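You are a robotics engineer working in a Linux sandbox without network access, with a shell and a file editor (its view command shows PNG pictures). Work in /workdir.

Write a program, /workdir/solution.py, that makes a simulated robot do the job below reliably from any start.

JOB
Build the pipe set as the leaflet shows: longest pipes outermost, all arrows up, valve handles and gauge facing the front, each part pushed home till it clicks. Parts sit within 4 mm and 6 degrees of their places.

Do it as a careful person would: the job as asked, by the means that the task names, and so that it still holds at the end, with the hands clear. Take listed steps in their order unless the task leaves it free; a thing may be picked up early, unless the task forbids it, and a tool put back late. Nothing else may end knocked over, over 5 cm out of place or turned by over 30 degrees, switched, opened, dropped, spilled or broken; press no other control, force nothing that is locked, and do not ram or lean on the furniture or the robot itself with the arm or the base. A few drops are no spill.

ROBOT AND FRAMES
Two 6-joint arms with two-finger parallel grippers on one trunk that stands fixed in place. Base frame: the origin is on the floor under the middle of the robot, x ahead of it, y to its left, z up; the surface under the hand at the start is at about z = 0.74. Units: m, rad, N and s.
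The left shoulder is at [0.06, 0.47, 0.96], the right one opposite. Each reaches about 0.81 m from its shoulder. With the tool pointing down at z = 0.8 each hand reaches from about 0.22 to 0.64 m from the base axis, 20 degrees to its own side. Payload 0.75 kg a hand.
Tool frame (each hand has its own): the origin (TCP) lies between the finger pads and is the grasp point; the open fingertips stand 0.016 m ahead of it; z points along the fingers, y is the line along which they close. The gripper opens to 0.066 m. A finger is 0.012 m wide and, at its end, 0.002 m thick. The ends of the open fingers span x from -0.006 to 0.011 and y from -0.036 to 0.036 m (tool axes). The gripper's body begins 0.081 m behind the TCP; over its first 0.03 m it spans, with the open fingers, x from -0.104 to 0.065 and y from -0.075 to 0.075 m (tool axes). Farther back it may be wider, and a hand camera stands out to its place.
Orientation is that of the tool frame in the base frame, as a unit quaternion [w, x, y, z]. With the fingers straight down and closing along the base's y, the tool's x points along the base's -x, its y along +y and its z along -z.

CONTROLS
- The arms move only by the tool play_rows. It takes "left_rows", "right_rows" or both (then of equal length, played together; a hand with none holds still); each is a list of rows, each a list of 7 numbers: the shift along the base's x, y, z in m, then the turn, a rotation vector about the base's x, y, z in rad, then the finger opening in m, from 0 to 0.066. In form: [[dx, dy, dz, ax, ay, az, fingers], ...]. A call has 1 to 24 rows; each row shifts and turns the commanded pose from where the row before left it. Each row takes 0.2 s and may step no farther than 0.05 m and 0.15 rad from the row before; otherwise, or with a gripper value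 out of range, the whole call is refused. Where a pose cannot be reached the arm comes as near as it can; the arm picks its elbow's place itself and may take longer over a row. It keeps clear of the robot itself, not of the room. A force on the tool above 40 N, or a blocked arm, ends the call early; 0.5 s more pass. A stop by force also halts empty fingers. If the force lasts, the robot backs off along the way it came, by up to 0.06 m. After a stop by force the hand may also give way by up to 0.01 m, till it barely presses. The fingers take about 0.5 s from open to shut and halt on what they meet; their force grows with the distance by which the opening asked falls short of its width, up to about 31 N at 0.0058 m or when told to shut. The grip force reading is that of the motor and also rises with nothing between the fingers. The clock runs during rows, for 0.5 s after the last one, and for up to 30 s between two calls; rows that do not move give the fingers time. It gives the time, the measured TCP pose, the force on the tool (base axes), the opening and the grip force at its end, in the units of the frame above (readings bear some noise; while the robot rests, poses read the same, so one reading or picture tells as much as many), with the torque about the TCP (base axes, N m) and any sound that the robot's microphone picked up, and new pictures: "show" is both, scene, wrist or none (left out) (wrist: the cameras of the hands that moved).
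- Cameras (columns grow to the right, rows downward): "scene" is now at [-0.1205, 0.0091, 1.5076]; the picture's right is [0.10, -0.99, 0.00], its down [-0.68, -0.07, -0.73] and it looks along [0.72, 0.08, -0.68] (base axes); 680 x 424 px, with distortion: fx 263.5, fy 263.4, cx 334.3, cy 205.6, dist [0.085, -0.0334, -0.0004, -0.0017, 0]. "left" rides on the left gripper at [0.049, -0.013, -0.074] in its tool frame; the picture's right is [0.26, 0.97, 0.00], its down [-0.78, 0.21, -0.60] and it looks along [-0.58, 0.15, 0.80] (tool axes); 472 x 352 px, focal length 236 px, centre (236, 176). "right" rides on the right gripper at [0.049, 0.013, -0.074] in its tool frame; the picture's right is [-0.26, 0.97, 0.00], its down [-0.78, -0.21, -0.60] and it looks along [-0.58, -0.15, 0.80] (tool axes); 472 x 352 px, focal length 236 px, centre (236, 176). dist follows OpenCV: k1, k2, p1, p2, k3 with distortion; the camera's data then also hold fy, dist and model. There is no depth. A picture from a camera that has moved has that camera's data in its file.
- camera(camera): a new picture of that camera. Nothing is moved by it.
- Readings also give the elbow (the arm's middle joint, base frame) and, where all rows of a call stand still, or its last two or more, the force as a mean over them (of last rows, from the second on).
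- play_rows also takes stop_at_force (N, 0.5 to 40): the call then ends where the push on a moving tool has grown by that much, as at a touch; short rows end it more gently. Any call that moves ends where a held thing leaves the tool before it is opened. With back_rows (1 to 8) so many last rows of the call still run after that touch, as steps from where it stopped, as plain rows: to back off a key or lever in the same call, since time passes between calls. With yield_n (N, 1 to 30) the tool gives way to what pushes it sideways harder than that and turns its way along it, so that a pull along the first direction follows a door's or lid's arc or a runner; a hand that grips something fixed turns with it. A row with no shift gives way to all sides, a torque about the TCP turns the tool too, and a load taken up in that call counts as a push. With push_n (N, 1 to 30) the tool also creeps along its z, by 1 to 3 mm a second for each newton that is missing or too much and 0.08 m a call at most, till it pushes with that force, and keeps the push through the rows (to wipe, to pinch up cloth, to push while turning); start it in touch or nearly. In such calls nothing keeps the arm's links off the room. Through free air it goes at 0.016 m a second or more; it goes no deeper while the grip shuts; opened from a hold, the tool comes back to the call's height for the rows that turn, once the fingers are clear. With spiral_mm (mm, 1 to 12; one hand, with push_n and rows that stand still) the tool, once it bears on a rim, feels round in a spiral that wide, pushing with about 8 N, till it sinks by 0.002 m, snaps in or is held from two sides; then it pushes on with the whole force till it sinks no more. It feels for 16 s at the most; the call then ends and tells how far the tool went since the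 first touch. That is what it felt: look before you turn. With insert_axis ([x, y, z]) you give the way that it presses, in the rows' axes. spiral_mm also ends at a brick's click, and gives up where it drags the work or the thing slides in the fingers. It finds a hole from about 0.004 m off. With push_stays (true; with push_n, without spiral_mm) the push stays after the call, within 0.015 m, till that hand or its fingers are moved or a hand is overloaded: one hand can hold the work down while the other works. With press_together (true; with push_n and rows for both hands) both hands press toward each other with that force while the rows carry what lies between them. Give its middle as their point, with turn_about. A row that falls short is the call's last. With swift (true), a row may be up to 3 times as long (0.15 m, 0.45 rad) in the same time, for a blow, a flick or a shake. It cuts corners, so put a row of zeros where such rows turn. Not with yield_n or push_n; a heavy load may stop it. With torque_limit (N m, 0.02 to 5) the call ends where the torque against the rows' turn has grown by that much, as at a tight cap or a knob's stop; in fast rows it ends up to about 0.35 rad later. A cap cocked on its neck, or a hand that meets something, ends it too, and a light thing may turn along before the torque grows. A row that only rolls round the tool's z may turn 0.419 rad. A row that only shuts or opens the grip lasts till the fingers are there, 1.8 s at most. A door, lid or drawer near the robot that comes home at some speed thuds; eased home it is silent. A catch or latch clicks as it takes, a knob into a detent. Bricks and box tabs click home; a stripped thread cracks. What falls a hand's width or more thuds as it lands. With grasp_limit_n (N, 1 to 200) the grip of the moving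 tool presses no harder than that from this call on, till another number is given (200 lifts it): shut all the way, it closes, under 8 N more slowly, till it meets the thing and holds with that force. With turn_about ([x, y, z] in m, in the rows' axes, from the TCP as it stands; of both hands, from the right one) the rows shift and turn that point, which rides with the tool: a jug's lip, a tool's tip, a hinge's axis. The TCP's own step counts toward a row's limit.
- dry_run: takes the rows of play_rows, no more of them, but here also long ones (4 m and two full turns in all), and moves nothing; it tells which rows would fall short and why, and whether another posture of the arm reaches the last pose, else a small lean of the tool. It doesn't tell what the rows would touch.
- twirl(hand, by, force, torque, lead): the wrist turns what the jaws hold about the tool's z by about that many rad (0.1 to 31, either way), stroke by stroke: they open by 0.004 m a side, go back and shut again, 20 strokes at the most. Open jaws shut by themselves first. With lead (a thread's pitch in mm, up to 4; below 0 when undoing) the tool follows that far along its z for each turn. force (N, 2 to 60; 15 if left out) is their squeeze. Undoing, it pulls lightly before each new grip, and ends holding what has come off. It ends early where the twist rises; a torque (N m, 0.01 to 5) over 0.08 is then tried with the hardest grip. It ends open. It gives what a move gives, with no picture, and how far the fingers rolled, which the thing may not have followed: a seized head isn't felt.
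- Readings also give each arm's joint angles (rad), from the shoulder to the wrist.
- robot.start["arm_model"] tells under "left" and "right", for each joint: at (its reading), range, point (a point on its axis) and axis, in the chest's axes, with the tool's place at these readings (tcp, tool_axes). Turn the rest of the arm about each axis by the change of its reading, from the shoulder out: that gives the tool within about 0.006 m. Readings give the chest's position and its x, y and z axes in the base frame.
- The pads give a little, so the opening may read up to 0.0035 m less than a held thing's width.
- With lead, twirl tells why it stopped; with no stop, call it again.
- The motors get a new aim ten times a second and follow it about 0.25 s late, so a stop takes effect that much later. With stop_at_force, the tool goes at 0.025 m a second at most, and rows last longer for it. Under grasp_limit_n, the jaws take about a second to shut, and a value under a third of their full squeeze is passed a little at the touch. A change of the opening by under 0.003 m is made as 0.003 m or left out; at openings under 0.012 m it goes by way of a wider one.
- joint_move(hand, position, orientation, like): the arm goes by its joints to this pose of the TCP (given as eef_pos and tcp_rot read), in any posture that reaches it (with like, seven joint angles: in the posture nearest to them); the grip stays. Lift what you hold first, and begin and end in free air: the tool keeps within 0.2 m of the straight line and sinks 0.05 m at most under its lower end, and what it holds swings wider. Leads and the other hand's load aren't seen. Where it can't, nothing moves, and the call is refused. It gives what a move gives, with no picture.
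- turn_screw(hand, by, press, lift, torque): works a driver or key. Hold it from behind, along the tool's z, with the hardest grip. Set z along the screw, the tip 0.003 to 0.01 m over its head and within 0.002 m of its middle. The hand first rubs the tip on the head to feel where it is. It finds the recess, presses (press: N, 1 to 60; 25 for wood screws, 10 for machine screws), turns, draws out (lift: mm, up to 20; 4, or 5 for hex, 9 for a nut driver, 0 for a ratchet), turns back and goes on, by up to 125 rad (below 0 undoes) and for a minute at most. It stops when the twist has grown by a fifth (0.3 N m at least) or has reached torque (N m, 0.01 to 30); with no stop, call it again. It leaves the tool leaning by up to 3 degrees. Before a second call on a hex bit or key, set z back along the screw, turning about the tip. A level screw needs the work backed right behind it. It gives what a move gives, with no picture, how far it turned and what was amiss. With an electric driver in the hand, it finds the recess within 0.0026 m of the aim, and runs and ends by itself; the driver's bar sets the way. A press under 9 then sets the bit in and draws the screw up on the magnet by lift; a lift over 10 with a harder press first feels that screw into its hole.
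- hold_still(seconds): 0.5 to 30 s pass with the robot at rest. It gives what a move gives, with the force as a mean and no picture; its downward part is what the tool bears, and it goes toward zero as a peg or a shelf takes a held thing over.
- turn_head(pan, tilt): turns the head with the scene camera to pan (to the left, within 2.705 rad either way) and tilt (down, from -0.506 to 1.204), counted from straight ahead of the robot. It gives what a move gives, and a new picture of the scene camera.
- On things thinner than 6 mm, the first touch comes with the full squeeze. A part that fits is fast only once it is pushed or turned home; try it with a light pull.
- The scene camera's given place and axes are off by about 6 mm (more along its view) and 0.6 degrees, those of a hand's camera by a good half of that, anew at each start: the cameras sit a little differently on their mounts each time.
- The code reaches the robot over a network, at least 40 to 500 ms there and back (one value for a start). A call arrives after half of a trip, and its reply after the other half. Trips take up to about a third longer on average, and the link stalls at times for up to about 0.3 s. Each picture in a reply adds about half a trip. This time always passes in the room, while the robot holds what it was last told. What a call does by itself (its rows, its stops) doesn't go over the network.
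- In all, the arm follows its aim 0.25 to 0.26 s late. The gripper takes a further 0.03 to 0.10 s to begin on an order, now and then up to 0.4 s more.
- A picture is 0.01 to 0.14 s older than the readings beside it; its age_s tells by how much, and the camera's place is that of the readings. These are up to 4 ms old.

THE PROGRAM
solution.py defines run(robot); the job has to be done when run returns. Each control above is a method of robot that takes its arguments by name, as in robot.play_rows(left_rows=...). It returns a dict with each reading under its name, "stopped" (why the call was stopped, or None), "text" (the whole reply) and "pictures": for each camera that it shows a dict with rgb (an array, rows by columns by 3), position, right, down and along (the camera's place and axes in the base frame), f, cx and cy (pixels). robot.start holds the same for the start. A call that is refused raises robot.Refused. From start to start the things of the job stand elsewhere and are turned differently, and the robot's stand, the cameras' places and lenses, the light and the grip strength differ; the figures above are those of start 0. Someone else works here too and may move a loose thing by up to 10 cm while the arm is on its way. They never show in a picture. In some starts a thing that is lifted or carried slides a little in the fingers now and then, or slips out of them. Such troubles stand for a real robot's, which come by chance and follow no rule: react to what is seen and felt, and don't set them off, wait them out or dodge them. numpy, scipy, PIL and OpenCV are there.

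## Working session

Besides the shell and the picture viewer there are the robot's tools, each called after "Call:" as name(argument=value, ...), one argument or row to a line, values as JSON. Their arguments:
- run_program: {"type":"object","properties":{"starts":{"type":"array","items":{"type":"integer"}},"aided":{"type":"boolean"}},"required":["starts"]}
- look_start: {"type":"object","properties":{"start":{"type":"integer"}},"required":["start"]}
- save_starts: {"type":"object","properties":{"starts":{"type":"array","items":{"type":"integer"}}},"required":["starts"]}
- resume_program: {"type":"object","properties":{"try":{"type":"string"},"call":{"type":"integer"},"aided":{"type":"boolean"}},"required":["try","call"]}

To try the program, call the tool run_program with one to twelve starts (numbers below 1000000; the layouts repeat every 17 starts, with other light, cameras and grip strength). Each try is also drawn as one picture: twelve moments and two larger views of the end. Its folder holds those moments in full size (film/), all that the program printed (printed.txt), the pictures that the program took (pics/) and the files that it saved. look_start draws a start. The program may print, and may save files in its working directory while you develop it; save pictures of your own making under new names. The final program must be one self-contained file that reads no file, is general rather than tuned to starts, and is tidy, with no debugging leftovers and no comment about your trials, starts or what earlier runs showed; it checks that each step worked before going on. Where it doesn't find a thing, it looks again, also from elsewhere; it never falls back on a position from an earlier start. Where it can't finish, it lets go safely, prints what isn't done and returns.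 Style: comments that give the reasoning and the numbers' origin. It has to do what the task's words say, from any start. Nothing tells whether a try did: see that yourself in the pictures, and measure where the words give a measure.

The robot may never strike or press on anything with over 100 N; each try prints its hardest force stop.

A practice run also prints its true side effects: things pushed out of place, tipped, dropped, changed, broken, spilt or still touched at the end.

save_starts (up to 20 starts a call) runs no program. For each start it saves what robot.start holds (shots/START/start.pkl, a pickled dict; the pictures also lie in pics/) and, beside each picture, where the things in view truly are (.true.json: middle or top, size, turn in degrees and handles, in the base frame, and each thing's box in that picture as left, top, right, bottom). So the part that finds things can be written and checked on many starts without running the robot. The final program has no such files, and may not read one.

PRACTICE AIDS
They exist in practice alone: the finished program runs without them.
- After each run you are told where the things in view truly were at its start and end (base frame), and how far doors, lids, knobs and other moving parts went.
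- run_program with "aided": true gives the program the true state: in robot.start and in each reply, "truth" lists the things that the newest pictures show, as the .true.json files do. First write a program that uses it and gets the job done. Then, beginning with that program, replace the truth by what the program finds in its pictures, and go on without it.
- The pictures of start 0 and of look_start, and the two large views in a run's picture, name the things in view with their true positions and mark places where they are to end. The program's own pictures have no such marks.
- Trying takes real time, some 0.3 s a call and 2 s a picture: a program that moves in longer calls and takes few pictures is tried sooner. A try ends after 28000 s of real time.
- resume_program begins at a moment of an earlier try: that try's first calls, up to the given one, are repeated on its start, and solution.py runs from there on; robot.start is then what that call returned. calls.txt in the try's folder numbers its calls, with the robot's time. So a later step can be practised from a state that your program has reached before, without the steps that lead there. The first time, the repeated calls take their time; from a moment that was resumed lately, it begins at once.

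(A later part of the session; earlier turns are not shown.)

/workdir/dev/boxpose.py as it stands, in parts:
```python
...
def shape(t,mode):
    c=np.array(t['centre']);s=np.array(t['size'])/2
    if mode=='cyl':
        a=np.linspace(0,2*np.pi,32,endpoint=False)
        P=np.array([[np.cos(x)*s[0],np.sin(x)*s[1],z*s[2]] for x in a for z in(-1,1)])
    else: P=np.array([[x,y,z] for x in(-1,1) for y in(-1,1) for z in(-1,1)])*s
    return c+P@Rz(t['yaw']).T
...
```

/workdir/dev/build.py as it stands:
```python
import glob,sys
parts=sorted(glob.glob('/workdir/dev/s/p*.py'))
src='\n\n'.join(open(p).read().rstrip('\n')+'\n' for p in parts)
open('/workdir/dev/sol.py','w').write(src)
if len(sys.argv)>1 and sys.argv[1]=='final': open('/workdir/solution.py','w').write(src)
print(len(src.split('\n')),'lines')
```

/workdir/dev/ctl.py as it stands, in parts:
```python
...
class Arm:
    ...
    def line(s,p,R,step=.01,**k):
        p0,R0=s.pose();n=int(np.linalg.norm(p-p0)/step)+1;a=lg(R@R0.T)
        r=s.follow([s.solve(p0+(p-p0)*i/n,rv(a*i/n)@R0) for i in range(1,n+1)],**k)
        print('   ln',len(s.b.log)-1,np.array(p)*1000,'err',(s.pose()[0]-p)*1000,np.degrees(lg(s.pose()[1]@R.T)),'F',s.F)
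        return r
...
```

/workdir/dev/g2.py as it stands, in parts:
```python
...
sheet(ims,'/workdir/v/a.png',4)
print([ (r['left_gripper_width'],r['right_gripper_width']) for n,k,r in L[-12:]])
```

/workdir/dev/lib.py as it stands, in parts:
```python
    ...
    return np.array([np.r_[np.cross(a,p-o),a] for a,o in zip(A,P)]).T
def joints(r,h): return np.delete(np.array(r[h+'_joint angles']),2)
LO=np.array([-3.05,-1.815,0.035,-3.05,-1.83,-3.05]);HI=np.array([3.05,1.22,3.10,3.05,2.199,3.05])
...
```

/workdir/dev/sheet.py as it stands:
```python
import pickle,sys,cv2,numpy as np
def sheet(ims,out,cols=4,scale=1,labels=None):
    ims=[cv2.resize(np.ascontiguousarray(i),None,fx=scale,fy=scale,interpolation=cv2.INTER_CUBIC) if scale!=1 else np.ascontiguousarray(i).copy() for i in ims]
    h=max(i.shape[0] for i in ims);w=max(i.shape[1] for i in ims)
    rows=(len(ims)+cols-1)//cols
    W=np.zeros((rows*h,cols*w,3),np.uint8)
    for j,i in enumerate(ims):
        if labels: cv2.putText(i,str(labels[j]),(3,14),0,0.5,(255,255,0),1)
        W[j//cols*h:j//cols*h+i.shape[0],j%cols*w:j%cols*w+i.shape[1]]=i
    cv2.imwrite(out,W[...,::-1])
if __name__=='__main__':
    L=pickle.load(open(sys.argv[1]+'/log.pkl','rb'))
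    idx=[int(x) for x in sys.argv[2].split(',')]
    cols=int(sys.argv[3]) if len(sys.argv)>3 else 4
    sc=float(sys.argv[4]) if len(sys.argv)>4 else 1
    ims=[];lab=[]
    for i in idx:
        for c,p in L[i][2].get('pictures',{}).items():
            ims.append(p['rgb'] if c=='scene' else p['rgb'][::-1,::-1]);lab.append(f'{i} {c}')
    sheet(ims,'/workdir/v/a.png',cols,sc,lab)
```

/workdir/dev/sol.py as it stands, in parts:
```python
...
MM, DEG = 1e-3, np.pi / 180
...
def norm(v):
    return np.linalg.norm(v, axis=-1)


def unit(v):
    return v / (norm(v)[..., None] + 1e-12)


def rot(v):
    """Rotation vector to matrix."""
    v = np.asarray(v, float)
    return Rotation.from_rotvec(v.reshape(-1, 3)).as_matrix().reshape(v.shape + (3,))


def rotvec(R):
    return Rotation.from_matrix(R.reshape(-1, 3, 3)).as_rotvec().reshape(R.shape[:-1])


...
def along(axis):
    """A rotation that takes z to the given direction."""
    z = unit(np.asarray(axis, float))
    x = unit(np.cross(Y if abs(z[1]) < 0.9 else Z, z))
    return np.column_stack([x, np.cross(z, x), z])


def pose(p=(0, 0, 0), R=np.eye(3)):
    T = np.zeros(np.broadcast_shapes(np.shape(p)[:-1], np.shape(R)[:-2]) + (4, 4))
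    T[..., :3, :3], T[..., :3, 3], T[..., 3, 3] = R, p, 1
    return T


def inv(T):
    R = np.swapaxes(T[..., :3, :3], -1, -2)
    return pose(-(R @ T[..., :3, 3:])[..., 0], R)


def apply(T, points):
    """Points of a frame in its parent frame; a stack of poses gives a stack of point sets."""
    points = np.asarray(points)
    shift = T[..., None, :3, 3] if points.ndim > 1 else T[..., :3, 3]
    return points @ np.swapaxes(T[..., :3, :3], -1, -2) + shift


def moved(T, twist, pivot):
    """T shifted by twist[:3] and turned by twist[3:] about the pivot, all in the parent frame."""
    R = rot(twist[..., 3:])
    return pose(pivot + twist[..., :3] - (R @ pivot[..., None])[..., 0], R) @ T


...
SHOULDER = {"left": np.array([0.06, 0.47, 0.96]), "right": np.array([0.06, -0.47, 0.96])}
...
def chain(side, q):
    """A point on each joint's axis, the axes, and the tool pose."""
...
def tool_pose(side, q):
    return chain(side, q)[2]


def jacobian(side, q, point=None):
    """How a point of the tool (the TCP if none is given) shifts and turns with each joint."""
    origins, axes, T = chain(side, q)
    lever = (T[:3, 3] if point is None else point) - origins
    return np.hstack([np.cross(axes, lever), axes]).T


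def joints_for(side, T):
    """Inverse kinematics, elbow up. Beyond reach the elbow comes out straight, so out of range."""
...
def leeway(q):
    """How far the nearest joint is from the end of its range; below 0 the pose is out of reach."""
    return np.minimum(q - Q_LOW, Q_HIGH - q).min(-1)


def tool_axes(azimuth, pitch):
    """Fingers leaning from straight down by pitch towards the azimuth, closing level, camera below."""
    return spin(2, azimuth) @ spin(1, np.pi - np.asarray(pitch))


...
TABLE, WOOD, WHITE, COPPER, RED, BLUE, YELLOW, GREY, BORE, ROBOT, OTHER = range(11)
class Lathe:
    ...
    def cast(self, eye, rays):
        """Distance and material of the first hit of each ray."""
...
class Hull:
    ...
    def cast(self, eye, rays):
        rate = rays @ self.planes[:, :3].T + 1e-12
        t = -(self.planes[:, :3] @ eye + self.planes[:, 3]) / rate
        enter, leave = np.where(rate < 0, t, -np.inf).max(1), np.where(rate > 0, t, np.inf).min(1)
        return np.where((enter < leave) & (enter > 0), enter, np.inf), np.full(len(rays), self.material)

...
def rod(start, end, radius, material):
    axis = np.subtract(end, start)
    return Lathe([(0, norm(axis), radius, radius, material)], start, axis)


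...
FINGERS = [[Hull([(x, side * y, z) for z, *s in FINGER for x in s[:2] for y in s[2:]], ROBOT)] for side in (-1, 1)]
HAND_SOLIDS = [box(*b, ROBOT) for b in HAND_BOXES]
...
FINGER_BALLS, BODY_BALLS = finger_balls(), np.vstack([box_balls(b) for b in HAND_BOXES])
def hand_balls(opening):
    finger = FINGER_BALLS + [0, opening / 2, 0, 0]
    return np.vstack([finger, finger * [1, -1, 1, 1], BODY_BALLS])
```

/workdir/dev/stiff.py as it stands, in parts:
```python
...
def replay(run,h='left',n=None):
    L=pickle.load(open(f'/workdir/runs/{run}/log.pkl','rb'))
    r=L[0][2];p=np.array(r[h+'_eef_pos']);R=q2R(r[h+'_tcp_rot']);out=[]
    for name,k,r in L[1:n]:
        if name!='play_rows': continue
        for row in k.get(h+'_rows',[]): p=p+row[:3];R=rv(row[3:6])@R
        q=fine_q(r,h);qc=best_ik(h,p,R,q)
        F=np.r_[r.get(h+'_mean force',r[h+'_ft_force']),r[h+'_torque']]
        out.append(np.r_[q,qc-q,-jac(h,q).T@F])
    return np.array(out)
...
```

```bash
cd /workdir/dev; python3 -c "
from sol import *
import pickle,lib
np.set_printoptions(precision=5,suppress=True)
L=pickle.load(open('/workdir/runs/008_start0/log.pkl','rb'))
r=L[-1][2];print(r.keys());print({k:v for k,v in r['pictures']['left'].items() if k!='rgb'})
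for k in (0,1,2,3,9):
  s=pickle.load(open(f'/workdir/shots/{k}/start.pkl','rb'))
  for h in ('left','right'):
    c=s['pictures'][h];T=inv(pose(s[h+'_eef_pos'],lib.q2R(s[h+'_tcp_rot'])))@pose(c['position'],np.column_stack([c['right'],c['down'],c['along']]));print(k,h,T[:3,3],rotvec(T[:3,:3]),c['f'],c['rgb'].shape)
print(s['arm_model']['left']['range'])
L=pickle.load(open('/workdir/runs/010_start0/log.pkl','rb'));print({k:v for k,v in L[6][2].items() if not k.startswith(('left','right','text','truth'))})
"
```

```text
dict_keys(['stopped', 'text', 'taken', 'truth', 'pictures'])
{'position': array([0.4571, 0.1035, 0.9034]), 'right': array([ 0.3839,  0.9182, -0.097 ]), 'down': array([ 0.2551, -0.0045,  0.9669]), 'along': array([ 0.8874, -0.396 , -0.2359]), 'f': 236.0, 'cx': 236.0, 'cy': 176.0, 'age_s': 0.033}
0 left [ 0.04943 -0.01317 -0.07346] [-0.54177 -0.41767  1.26215] 236.0 (352, 472, 3)
0 right [ 0.04859  0.01209 -0.07428] [-0.44695 -0.58301  1.75891] 236.0 (352, 472, 3)
1 left [ 0.0484  -0.01372 -0.07356] [-0.54381 -0.41936  1.26502] 236.0 (352, 472, 3)
1 right [ 0.04759  0.01294 -0.07443] [-0.44779 -0.5827   1.7601 ] 236.0 (352, 472, 3)
2 left [ 0.0489  -0.01196 -0.07335] [-0.54358 -0.41952  1.26308] 236.0 (352, 472, 3)
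2 right [ 0.04924  0.0129  -0.07443] [-0.44884 -0.58236  1.75993] 236.0 (352, 472, 3)
3 left [ 0.04803 -0.01407 -0.07344] [-0.54397 -0.41572  1.26626] 236.0 (352, 472, 3)
3 right [ 0.04789  0.0133  -0.07426] [-0.4478  -0.58043  1.75968] 236.0 (352, 472, 3)
9 left [ 0.0497  -0.01227 -0.07334] [-0.54433 -0.41951  1.26441] 236.0 (352, 472, 3)
9 right [ 0.04894  0.01206 -0.07405] [-0.44899 -0.58126  1.7584 ] 236.0 (352, 472, 3)
[[-3.05433, 3.05433], [-1.81514, 1.22173], [0.0, 0.0], [0.03491, 3.10669], [-3.05433, 3.05433], [-1.8326, 2.19911], [-3.05433, 3.05433]]
{'stopped': None, 'time_s': 47.4, 'chest position': [-0.0003, 0.0, 0.9601], 'chest axes': [[1.0, 0.0, 0.0002], [0.0, 1.0, 0.0002], [-0.0002, -0.0002, 1.0]], 'head pan, tilt': [0.105, 0.754], 'heard': 'snap', 'pictures': {}}
```

```bash
cd /workdir/dev; cat > design.py <<'E'
from sol import *
np.set_printoptions(precision=2,suppress=True,linewidth=200)
MOUNT=pose([.049,-.013,-.074],rot([-.5435,-.4185,1.264]))
g=np.stack(np.meshgrid(np.arange(.24,.70,.04),np.arange(-.12,.64,.04),[.75],indexing='ij'),-1).reshape(-1,3)
own=[(FINGERS[0],pose(-Y*.033)),(FINGERS[1],pose(Y*.033))]
uu=np.stack(np.meshgrid(np.arange(0,472,4),np.arange(0,352,4)),-1)
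rays=unit(np.dstack([(uu-[236,176])/236,np.ones(uu.shape[:2])]).reshape(-1,3)@MOUNT[:3,:3].T)
free=cv2.erode((cast(MOUNT[:3,3],rays,own)[2]<0).reshape(uu.shape[:2]).astype(np.uint8),np.ones((5,5)),borderValue=0)>0
rng=np.random.default_rng(0);C=[]
while len(C)<2500:
    c=np.array([rng.integers(24,54)/100,rng.integers(2,56)/100,rng.integers(95,104)/100,rng.integers(-13,10)*10,rng.integers(-3,8)*5])
    T=pose(c[:3],tool_axes(c[3]*DEG,c[4]*DEG));q=joints_for('left',T)
    if leeway(q)<.1 or abs(q[3])>1.3 or abs(q[5])>2: continue
    b=apply(T,BODY_BALLS[:,:3])
    if b[:,0].max()>.58 or b[:,1].max()>.6: continue
    K=T@MOUNT;p=apply(inv(K),g);u=p[:,:2]/p[:,2:]*236+[236,176]
    ok=(p[:,2]>0)&(u>0).all(1)&(u<[471,351]).all(1);ok[ok]=free[(u[ok,1]/4).astype(int),(u[ok,0]/4).astype(int)]
    d=norm(p);el=unit(K[:3,3]-g)[:,2];w=ok*np.minimum(1,(.33/d)**2)*np.clip((el-.45)/.25,0,1)
    if w.sum()<20: continue
    J=np.hstack([jacobian('left',q,K[:3,3]),np.kron(np.eye(2),T[:3,:3]),-np.block([[np.eye(3),np.cross(np.eye(3),K[:3,3]).T],[np.zeros((3,3)),np.eye(3)]])])
    J=J/np.r_[[.001]*3,[.003]*3][:,None]
    C.append((c,q,w,J.T@J))
SIG=np.r_[np.radians([2,1,1,5,2,2]),[.004,.002,.004],[.005]*3,.1,.1,.002,.002,.002,.1]
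W=[joints_for('left',pose(p,tool_axes(a*DEG,b*DEG))) for p,a,b in (([.5,.1,.85],-20,45),([.5,.4,.8],-45,35),([.35,0,.75],-50,10),([.5,0,1],-10,70))]
JW=[np.hstack([jacobian('left',q),np.zeros((6,6)),-np.block([[np.eye(3),np.cross(np.eye(3),tool_pose('left',q)[:3,3]).T],[np.zeros((3,3)),np.eye(3)]])]) for q in W]
Wt=np.array([c[2] for c in C]);Hs=np.array([c[3] for c in C]);H0=np.diag(SIG**-2.)
JJ=np.vstack([J/np.r_[[.001]*3,[.005]*3][:,None] for J in JW]);M=JJ.T@JJ/len(JJ)
mirror=np.array([np.argmin(norm(g-p*[1,-1,1])) if p[1]<.125 else -1 for p in g])
def cover(w): return w+np.where(mirror>=0,w[...,mirror],0)
def cost(w,H): return (np.exp(-cover(w)/1.5)).mean(-1)*12+np.sqrt(np.einsum('ij,...ji',M,np.linalg.inv(H)))
sel=list(rng.integers(len(C),size=10))
for it in range(50):
    k=it%10;o=[s for i,s in enumerate(sel) if i!=k]
    c=cost(Wt[o].sum(0)+Wt,H0+Hs[o].sum(0)+Hs);c[o]=99;sel[k]=int(c.argmin())
print(c.min());P=np.linalg.inv(H0+Hs[sel].sum(0));print(np.sqrt(np.diag(P))*1000)
for J in JW: print(np.sqrt(np.diag(J@P@J.T))*1000)
for s in sorted(sel,key=lambda s:C[s][0][1]): print(C[s][0],C[s][1])
print(np.round(cover(Wt[sel].sum(0)).reshape(12,-1)).astype(int))
E
python3 design.py
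```

```text
2.028018221105345
[32.56  3.32  4.46  1.56  3.19  5.44  0.52  0.55  1.15  1.16  1.14  4.91 15.44  2.74  1.45  1.41  1.74 32.62]
[0.98 0.67 1.2  3.74 3.09 4.21]
[0.94 0.87 1.24 3.37 3.19 4.72]
[0.91 0.92 1.23 1.47 1.49 4.97]
[0.85 0.57 1.33 5.34 2.84 3.71]
[  0.36   0.06   1.    10.   -15.  ] [-0.85  0.68  0.77 -0.23  1.83 -1.07]
[  0.33   0.09   0.99 -20.   -15.  ] [-0.9   0.56  1.01 -0.14  1.79 -0.56]
[  0.33   0.11   0.97 -10.   -15.  ] [-0.85  0.48  1.21 -0.16  1.65 -0.68]
[ 0.49  0.2   0.95  0.   30.  ] [-0.69  0.3   1.63  0.44  0.84 -0.92]
[  0.48   0.26   0.97 -80.   -15.  ] [-0.55  0.53  1.13  0.2   1.66  0.85]
[  0.41   0.33   0.97  30.   -15.  ] [-0.28  0.21  1.62 -0.19  1.49 -0.77]
[  0.44   0.44   1.   -90.   -15.  ] [-0.21  0.12  1.65  0.26  1.44  1.32]
[   0.3     0.52    0.98 -110.    -15.  ] [ 0.01 -0.41  2.27  0.26  1.2   1.84]
[  0.5    0.52   1.03 -90.    -5.  ] [0.07 0.28 1.3  0.09 1.56 1.64]
[   0.42    0.54    0.96 -100.    -15.  ] [0.05 0.03 1.89 0.28 1.17 1.7 ]
[[4 4 3 4 3 4 4 3 3 3 3 2 3 3 3 3 2 3 2]
 [5 5 5 6 5 5 5 3 4 4 3 4 4 3 4 3 2 3 3]
 [4 5 5 4 5 5 4 4 4 4 5 4 4 4 4 4 3 2 2]
 [5 4 3 2 3 4 5 4 3 5 6 4 4 4 5 4 4 2 2]
 [5 4 3 2 3 4 5 4 4 5 5 5 5 4 3 4 4 3 2]
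 [5 5 5 3 5 5 5 6 5 4 4 5 4 4 4 5 4 3 2]
 [5 4 5 5 5 4 5 5 5 5 3 4 4 4 5 4 4 4 2]
 [5 4 5 5 5 4 5 5 5 4 3 5 5 4 4 4 4 4 2]
 [4 4 5 5 5 4 4 5 5 5 4 4 4 5 4 3 4 4 3]
 [5 5 4 5 4 5 5 4 5 4 4 4 3 3 3 3 4 3 2]
 [4 4 5 5 5 4 4 4 3 3 3 2 3 3 3 3 3 3 2]
 [3 3 3 4 3 3 3 2 2 2 2 2 2 2 2 3 2 2 2]]
```

```bash
cd /workdir/dev; cat > lay.py <<'E'
from sol import *
import pickle
from sheet import sheet
xs=np.arange(1.0,.05,-.006);ys=np.arange(.95,-.95,-.006);G=np.stack(np.meshgrid(ys,xs)[::-1],-1);P=np.dstack([G,0*G[...,0]+.74])
ims=[]
for k in range(17):
    c=pickle.load(open(f'/workdir/shots/{k}/start.pkl','rb'))['pictures']['scene']
    p=(P-c['position'])@np.column_stack([c['right'],c['down'],c['along']])
    u=cv2.projectPoints(p.reshape(-1,3),np.zeros(3),np.zeros(3),np.array([[c['f'],0,c['cx']],[0,c['fy'],c['cy']],[0,0,1]]),np.array(c['dist']))[0].reshape(*G.shape).astype(np.float32)
    im=cv2.remap(c['rgb'],u[...,0],u[...,1],1);im=(255*(im/np.percentile(im,97)).clip(0,1)**.7).astype(np.uint8);o=im.copy()
    for x in (.2,.6,.7): j=int((1-x)/.006);cv2.line(o,(0,j),(999,j),(0,255,255))
    for y in (-.7,-.6,0,.6): j=int((.95-y)/.006);cv2.line(o,(j,0),(j,999),(0,255,255))
    ims.append(cv2.addWeighted(im,.7,o,.3,0))
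sheet(ims,'/workdir/v/a.png',5,1,list(range(17)))
E
python3 lay.py
```

```text
(no output)
```

View /workdir/v/a.png

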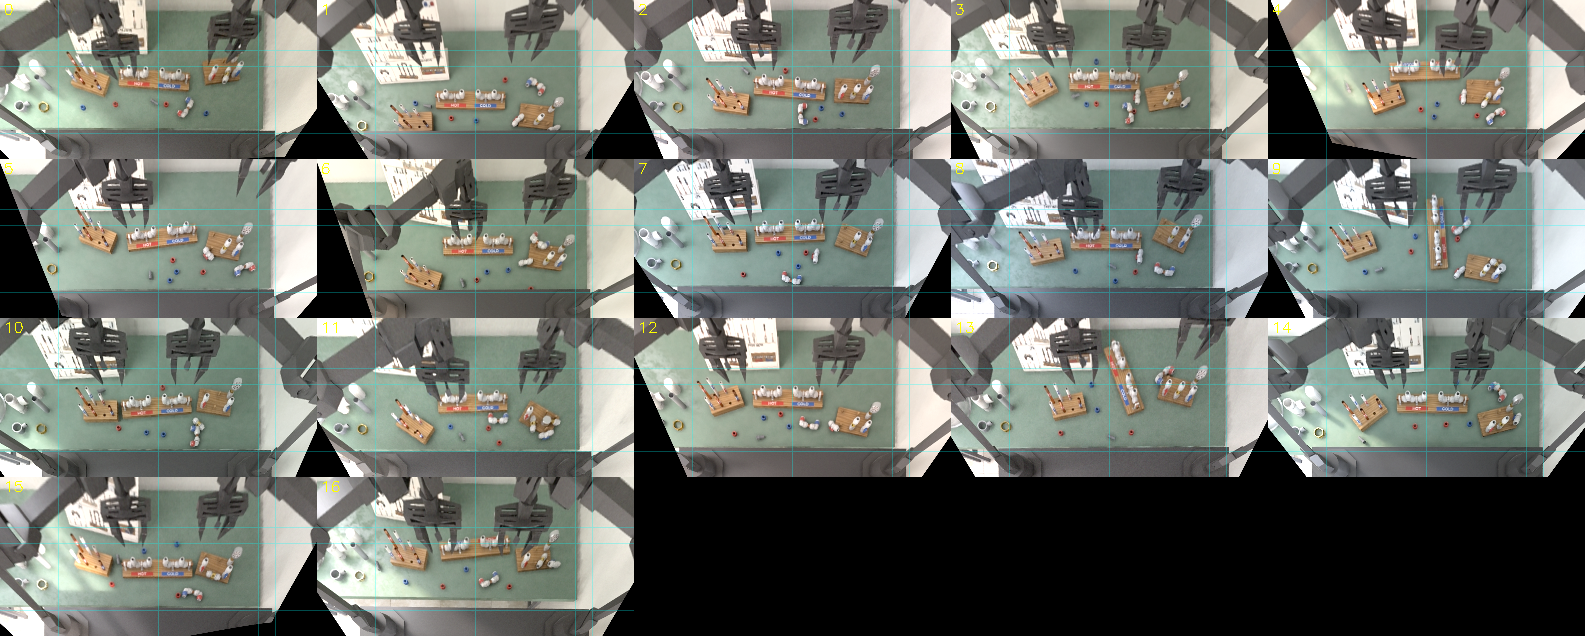

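```bash
cd /workdir/dev; python3 - <<'E'
s=open('design.py').read()
s=s.replace("b=apply(T,BODY_BALLS[:,:3])\n    if b[:,0].max()>.58 or b[:,1].max()>.6: continue","B=hand_balls(.066);b=apply(T,B[:,:3]);r=B[:,3]\n    if ((b[:,0]+r>.49)&(b[:,2]-r<1.075)).any() or (b[:,1]+r).max()>.575: continue")
s=s.replace("C=[]\nwhile len(C)<2500:\n    c=np.array(","C=[];FIX=[(.30,.12,.95,-15,15),(.29,.30,.95,20,15),(.29,.48,.95,-35,15)]\nwhile len(C)<2500:\n    c=np.array(FIX[len(C)] if len(C)<3 else ")
s=s.replace("if w.sum()<20: continue","if w.sum()<20 and len(C)>=3: continue")
s=s.replace("sel=list(rng.integers(len(C),size=10))","sel=list(rng.integers(len(C),size=9))+[0,1,2]").replace("k=it%10","k=it%9")
s=s.replace("    C.append((c,q,w,J.T@J))","    C.append((c,q,w,J.T@J*min(1,w.sum()/50)))")
open('design.py','w').write(s)
E
timeout 200 python3 design.py
```

```text
1.8959989850013568
[32.56  2.55  3.4   1.45  2.91  5.34  0.47  0.54  1.04  1.11  1.17  4.91 15.42  2.66  1.36  1.39  1.66 32.61]
[0.95 0.66 1.09 3.66 2.82 4.12]
[0.92 0.86 1.14 3.19 3.04 4.62]
[0.82 0.83 1.1  1.4  1.45 4.96]
[0.79 0.56 1.21 5.22 2.57 3.44]
[  0.38   0.05   1.03  30.   -15.  ] [-0.82  0.76  0.52 -0.27  1.91 -1.43]
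[  0.33   0.09   0.99 -20.   -15.  ] [-0.9   0.56  1.01 -0.14  1.79 -0.56]
[  0.4    0.12   1.02 -50.   -10.  ] [-0.8   0.64  0.76  0.01  1.92  0.07]
[  0.3    0.12   0.95 -15.    15.  ] [-1.06  0.15  1.77  0.22  1.04 -0.89]
[ 0.45  0.21  1.03  0.   20.  ] [-0.68  0.19  1.47  0.23  1.22 -0.73]
[  0.34   0.26   1.02 -10.   -15.  ] [-0.58  0.13  1.56 -0.1   1.69 -0.41]
[ 0.29  0.3   0.95 20.   15.  ] [-0.8  -0.24  2.23  0.27  1.06 -1.28]
[  0.41   0.31   1.02  20.   -15.  ] [-0.34  0.22  1.44 -0.17  1.68 -0.69]
[  0.4    0.44   1.02 -60.   -15.  ] [-0.2   0.06  1.66  0.2   1.6   0.83]
[   0.41    0.47    1.03 -100.    -15.  ] [-0.15 -0.04  1.74  0.26  1.44  1.56]
[  0.29   0.48   0.95 -35.    15.  ] [ 0.21 -0.49  2.43 -0.22  1.02  0.92]
[   0.3     0.51    1.03 -100.    -15.  ] [-0.05 -0.42  2.11  0.26  1.42  1.66]
[[4 4 4 4 4 4 4 3 3 3 4 4 3 4 4 4 3 3 2]
 [4 5 5 7 5 5 4 4 4 4 4 4 6 6 4 5 3 3 2]
 [6 6 7 7 7 6 6 5 4 5 6 6 6 6 5 6 5 3 2]
 [5 6 6 4 6 6 5 4 6 6 6 5 6 6 6 6 4 4 2]
 [5 6 6 6 6 6 5 6 6 7 6 7 7 6 5 4 4 4 3]
 [7 5 5 4 5 5 7 6 6 6 5 8 6 5 5 5 3 3 3]
 [7 6 5 4 5 6 7 6 5 4 5 7 6 5 5 5 4 3 2]
 [6 5 4 4 4 5 6 6 4 4 5 5 6 5 4 4 3 3 2]
 [5 5 4 4 4 5 5 4 4 4 4 5 4 4 4 3 3 3 2]
 [5 4 4 4 4 4 5 3 3 3 3 4 3 3 3 2 2 2 2]
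 [3 4 3 4 3 4 3 2 2 2 2 3 3 2 3 2 2 2 2]
 [3 3 3 3 3 3 3 2 2 2 2 3 2 2 2 2 2 1 1]]
```

```bash
cd /workdir/dev/s; cat > p3_arms.py <<'E'
# ----------------------------------------------------------------------------------------------
# The arms. Paths are planned in true joint angles and sent as rows that make up for the joints'
# offsets, sag and friction.
# ----------------------------------------------------------------------------------------------

WIDE = 0.066
# Measured with small steps of each joint: friction lets a joint stop within BAND of its aim, the
# arm's weight shifts that by SAG, and a torque on it gives by 1 / STIFFNESS (N m / rad). BAND is
# taken on the low side, so that corrections close in rather than swing.
BAND = np.array([4.0, 10.5, 6.0, 1.5, 1.0, 3.0]) * 1e-3
SAG = np.array([0, -17, -9, 0, -3, 0]) * 1e-3
STIFFNESS = np.array([90, 205, 215, 40, 95, 20])
# The most that is planned for one row: two thirds of the limits, which leaves room for the above.
ROW_SHIFT, ROW_TURN = 0.034, 0.11


class Trouble(Exception):
    """A step did not go as planned; the caller looks again and tries anew."""


def from_quaternion(q):
    return Rotation.from_quat(np.roll(q, -1)).as_matrix()


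def twist_between(A, B):
    """Shift and turn, in base axes, that take pose A to pose B."""
    return np.concatenate([B[..., :3, 3] - A[..., :3, 3],
                           rotvec(B[..., :3, :3] @ np.swapaxes(A[..., :3, :3], -1, -2))], -1)


class Arm:
    def __init__(self, side, reply):
        self.side = side
        self.signs = np.array([-1, 1, 1, -1, 1, -1]) if side == "left" else np.ones(6)  # it reads mirrored
        self.errors = np.zeros(12)  # of the six joint readings, then of the camera's mount
        self.opening, self.held = WIDE, None
        self.read(reply)
        self.assume(self.reading + SAG)

    def read(self, reply):
        q = np.delete(reply[self.side + "_joint angles"], 2) * self.signs
        T = pose(reply[self.side + "_eef_pos"], from_quaternion(reply[self.side + "_tcp_rot"]))
        # The angles are rounded to 1 mrad but the position to 0.1 mm, so that sharpens them.
        weight = 1 / np.repeat([1e-4, 1e-3, 5e-4], [3, 3, 6])
        A = np.vstack([jacobian(self.side, q), np.eye(6)]) * weight[:, None]
        b = np.r_[twist_between(tool_pose(self.side, q), T), np.zeros(6)] * weight
        self.reading = q + np.linalg.lstsq(A, b, rcond=None)[0]
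        self.force = np.array(reply.get(self.side + "_mean force", reply[self.side + "_ft_force"]))
        self.torque = np.array(reply[self.side + "_torque"])
        self.width = reply[self.side + "_gripper_width"]

    @property
    def q(self):
        return self.reading + self.errors[:6]

    @property
    def T(self):
        return tool_pose(self.side, self.q)

    def assume(self, aim):
        """Take this as the motors' aim, from which the next rows count."""
        self.aim, self.sag, self.slack = aim, SAG.copy(), np.zeros(6)

    def give(self, force, torque=(0, 0, 0), point=None):
        """How far the joints' aim must lie ahead for the tool to press that hard."""
        return jacobian(self.side, self.q, point).T @ np.r_[force, torque] / STIFFNESS

    def rows_to(self, aim):
        n = 1
        while True:
            T = tool_pose(self.side, np.linspace(self.aim, aim, n + 1))
            steps = twist_between(T[:-1], T[1:])
            if norm(steps[:, :3]).max() < 0.049 and norm(steps[:, 3:]).max() < 0.148:
                self.aim = aim
                return [[*map(float, step), self.opening] for step in steps]
            n += 1

    def rows_along(self, path, loads=0):
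        """Rows through the path's joint angles, each joint aimed ahead in the way that it is going."""
        rows, turned_at = [], self.q
        for q, load in zip(path, np.broadcast_to(loads, np.shape(path))):
            going = abs(q - turned_at) > 0.7e-3
            self.slack = np.where(going, np.sign(q - turned_at), self.slack)
            turned_at = np.where(going, q, turned_at)
            rows += self.rows_to(q - self.errors[:6] + self.sag + BAND * self.slack + load)
        return rows

    def learn(self, wanted):
        """Put most of what a move in free air missed by down to sag."""
        self.sag = np.clip(self.sag + 0.6 * (wanted - self.q), SAG - 0.015, SAG + 0.015)

    def rest(self, n):
        return [[0, 0, 0, 0, 0, 0, self.opening]] * n

    def line(self, *poses):
        """Joint angles along straight lines from here through the poses."""
        T = [self.T]
        for B in poses:
            A, step = T[-1], twist_between(T[-1], B)
            share = np.linspace(0, 1, int(norm(step[:3]) / 0.005) + 3)[1:, None]
            T += list(moved(A, share * step, A[:3, 3]))
        Q = joints_for(self.side, np.array(T))
        if leeway(Q[1:]).min() < min(leeway(self.q), 0) - 0.12 or abs(np.diff(Q, axis=0)).max() > 0.6:
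            raise Trouble("the %s arm cannot reach along that line" % self.side)
        return Q


def paced(side, Q, row_shift=ROW_SHIFT):
    """One point of a finely divided joint path for each row, easing in and out."""
    T = tool_pose(side, Q)
    steps = twist_between(T[:-1], T[1:])
    rows = np.max([norm(steps[:, :3]) / row_shift, norm(steps[:, 3:]) / ROW_TURN,
                   abs(np.diff(Q, axis=0)).max(1) / 0.16], 0) + 1e-6
    done = np.r_[0, np.cumsum(rows)]
    n = int(np.ceil(done[-1])) + 2
    speed = np.minimum(np.minimum(np.arange(n), np.arange(n)[::-1]) + 1, 3)
    at = np.cumsum(speed) / speed.sum() * done[-1]
    return np.column_stack([np.interp(at, done, column) for column in Q.T])


class Rig:
    """The robot, with the state of both arms."""

    def __init__(self, robot):
        self.robot = robot
        self.arms = [Arm(side, robot.start) for side in SHOULDER]
        self.sounds = []

    def other(self, arm):
        return self.arms[arm is self.arms[0]]

    def note(self, reply):
        for arm in self.arms:
            arm.read(reply)
        if reply.get("heard"):
            self.sounds.append(reply["heard"])
        return reply

    def play(self, rows, stop_is_trouble=True, **options):
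        """Play rows ({arm: rows}) in as few calls as may be."""
        n = max(map(len, rows.values()))
        for part in np.array_split(np.arange(n), -(-n // 24)):
            sent = {arm.side + "_rows": (r + arm.rest(n - len(r)))[part[0]:part[-1] + 1] for arm, r in rows.items()}
            reply = self.note(self.robot.play_rows(**sent, **options))
            if reply["stopped"] or "short" in reply["text"] or "push_n" in options:
                # The robot has put its aim somewhere else; the motors' torques tell where.
                for arm in rows:
                    arm.assume(arm.reading + SAG - arm.give(arm.force, arm.torque))
                if stop_is_trouble:
                    raise Trouble(reply["stopped"] or "a row fell short")
        return reply

    def follow(self, paths):
        """Move through free air along paced paths ({arm: path})."""
        self.play({arm: arm.rows_along(path) + arm.rest(1) for arm, path in paths.items()})
        for arm, path in paths.items():
            arm.learn(path[-1])

    def straight(self, arm, *poses, speed=0.02):
        self.follow({arm: paced(arm.side, arm.line(*poses), speed)})

    def set_opening(self, arm, opening):
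        arm.opening = float(np.clip(opening, 0, WIDE))
        self.play({arm: arm.rest(2)})

    def jump(self, arm, q):
        """A joint move. Unlike rows it names a pose outright, so the aim is known exactly after it."""
        aim = q - arm.errors[:6] + SAG
        T = tool_pose(arm.side, aim)
        self.note(self.robot.joint_move(
            hand=arm.side, position=T[:3, 3].tolist(), like=np.insert(aim * arm.signs, 2, 0).tolist(),
            orientation=np.roll(Rotation.from_matrix(T[:3, :3]).as_quat(), 1).tolist()))
        arm.assume(aim)

    def picture(self, arm):
        return View(self.robot.camera(camera=arm.side)["pictures"][arm.side], arm, self.other(arm))
E
cat > p4_views.py <<'E'
# ----------------------------------------------------------------------------------------------
# Pictures of the hand cameras.
# ----------------------------------------------------------------------------------------------

def robot_things(side, q, width):
    """An arm as (solids, pose) pairs, for casting rays."""
    joints, _, T = chain(side, q)
    links = [(LINK, pose(joints[k], along(joints[k + 1] - joints[k]))) for k in (1, 2)]
    return [(FINGERS[0], T @ pose(-Y * width / 2)), (FINGERS[1], T @ pose(Y * width / 2)), (HAND_SOLIDS, T), *links]


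LINK = [rod((0, 0, -20), (0, 0, 320), 30, ROBOT)]


class View:
    """A picture, with how both arms stood when it was taken."""

    def __init__(self, picture, arm, other):
        self.rgb, self.f = picture["rgb"], picture["f"]
        self.middle = np.array([picture["cx"], picture["cy"]]) - 0.5  # pixel centres at whole numbers
        self.arm, self.other = arm, other
        self.readings, self.widths = (arm.reading, other.reading), (arm.width, other.width)
        axes = np.column_stack([picture[k] for k in ("right", "down", "along")])
        self.mount = inv(tool_pose(arm.side, arm.reading)) @ pose(picture["position"], rot(rotvec(axes)))
        self.place()

    def place(self):
        """Work out the camera's pose from the arm's errors as they are known now."""
        errors = self.arm.errors
        self.tool = tool_pose(self.arm.side, self.readings[0] + errors[:6])
        self.T = self.tool @ moved(self.mount, errors[6:], self.mount[:3, 3])
E
cat > /workdir/dev/rec.py <<'E'
"""Development only: a recording proxy for the robot."""
import pickle
class Rec:
    def __init__(s,robot): s._r=robot;s.start=robot.start;s.Refused=robot.Refused;s.log=[('start',{},robot.start)]
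    def __getattr__(s,n):
        f=getattr(s._r,n)
        def g(**k):
            r=f(**k);s.log.append((n,k,r));return r
        return g
    def save(s,n='log.pkl'): pickle.dump(s.log,open(n,'wb'))
E
cd /workdir; cat > solution.py <<'E'
import sys; sys.path.insert(0,'/workdir/dev')
from sol import *
from rec import Rec
import pickle
SURVEY = [(.45,.21,1.03,0,20),(.40,.12,1.02,-50,-10),(.33,.09,.99,-20,-15),(.38,.05,1.03,30,-15),(.30,.12,.95,-15,15),(.34,.26,1.02,-10,-15),
 (.29,.30,.95,20,15),(.29,.48,.95,-35,15),(.30,.51,1.03,-100,-15),(.41,.47,1.03,-100,-15),(.40,.44,1.02,-60,-15),(.41,.31,1.02,20,-15)]
def run(robot):
    robot=Rec(robot);rig=Rig(robot);V=[]
    try:
        for k in range(12):
            Q={}
            for arm,s,j in zip(rig.arms,(1,-1),(k,(k+6)%12)):
                x,y,z,a,p=SURVEY[j];Q[arm]=joints_for(arm.side,pose([x,s*y,z],tool_axes(s*a*DEG,p*DEG)))
            if k==0:
                for arm in rig.arms[::-1]: rig.jump(arm,Q[arm])
            else: rig.follow({a:paced(a.side,np.linspace(a.q,q,20)) for a,q in Q.items()})
            V+=[rig.picture(a) for a in rig.arms]
            if k==11: print([np.round(twist_between(a.T,tool_pose(a.side,q))*1000) for a,q in Q.items()])
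    finally: robot.save()
E
cd dev; python3 build.py; python3 - <<'E'
from sol import *
S=[(.45,.21,1.03,0,20),(.40,.12,1.02,-50,-10),(.33,.09,.99,-20,-15),(.38,.05,1.03,30,-15),(.30,.12,.95,-15,15),(.34,.26,1.02,-10,-15),
 (.29,.30,.95,20,15),(.29,.48,.95,-35,15),(.30,.51,1.03,-100,-15),(.41,.47,1.03,-100,-15),(.40,.44,1.02,-60,-15),(.41,.31,1.02,20,-15)]
B=hand_balls(.066)
def q(side,j):
    s=1 if side=='left' else -1;x,y,z,a,p=S[j%12];return joints_for(side,pose([x,s*y,z],tool_axes(s*a*DEG,p*DEG)))
for k in range(11):
    a=apply(tool_pose('left',np.linspace(q('left',k),q('left',k+1),8)),B[:,:3]).reshape(-1,3);b=apply(tool_pose('right',np.linspace(q('right',k+6),q('right',k+7),8)),B[:,:3]).reshape(-1,3)
    print(k,round(cKDTree(a).query(b)[0].min(),3),a[:,0].max().round(3),a[:,2].min().round(3),b[:,1].min().round(3),len(paced('left',np.linspace(q('left',k),q('left',k+1),20))))
E
```

```text
636 lines
0 0.301 0.515 1.005 -0.55 12
1 0.405 0.481 0.976 -0.55 7
2 0.343 0.493 0.976 -0.541 10
3 0.325 0.493 0.934 -0.501 11
4 0.349 0.467 0.934 -0.472 8
5 0.337 0.467 0.934 -0.386 9
6 0.301 0.387 0.931 -0.274 16
7 0.405 0.361 0.934 -0.159 14
8 0.343 0.471 1.016 -0.146 6
9 0.325 0.479 1.006 -0.19 9
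10 0.349 0.534 1.003 -0.321 15
```

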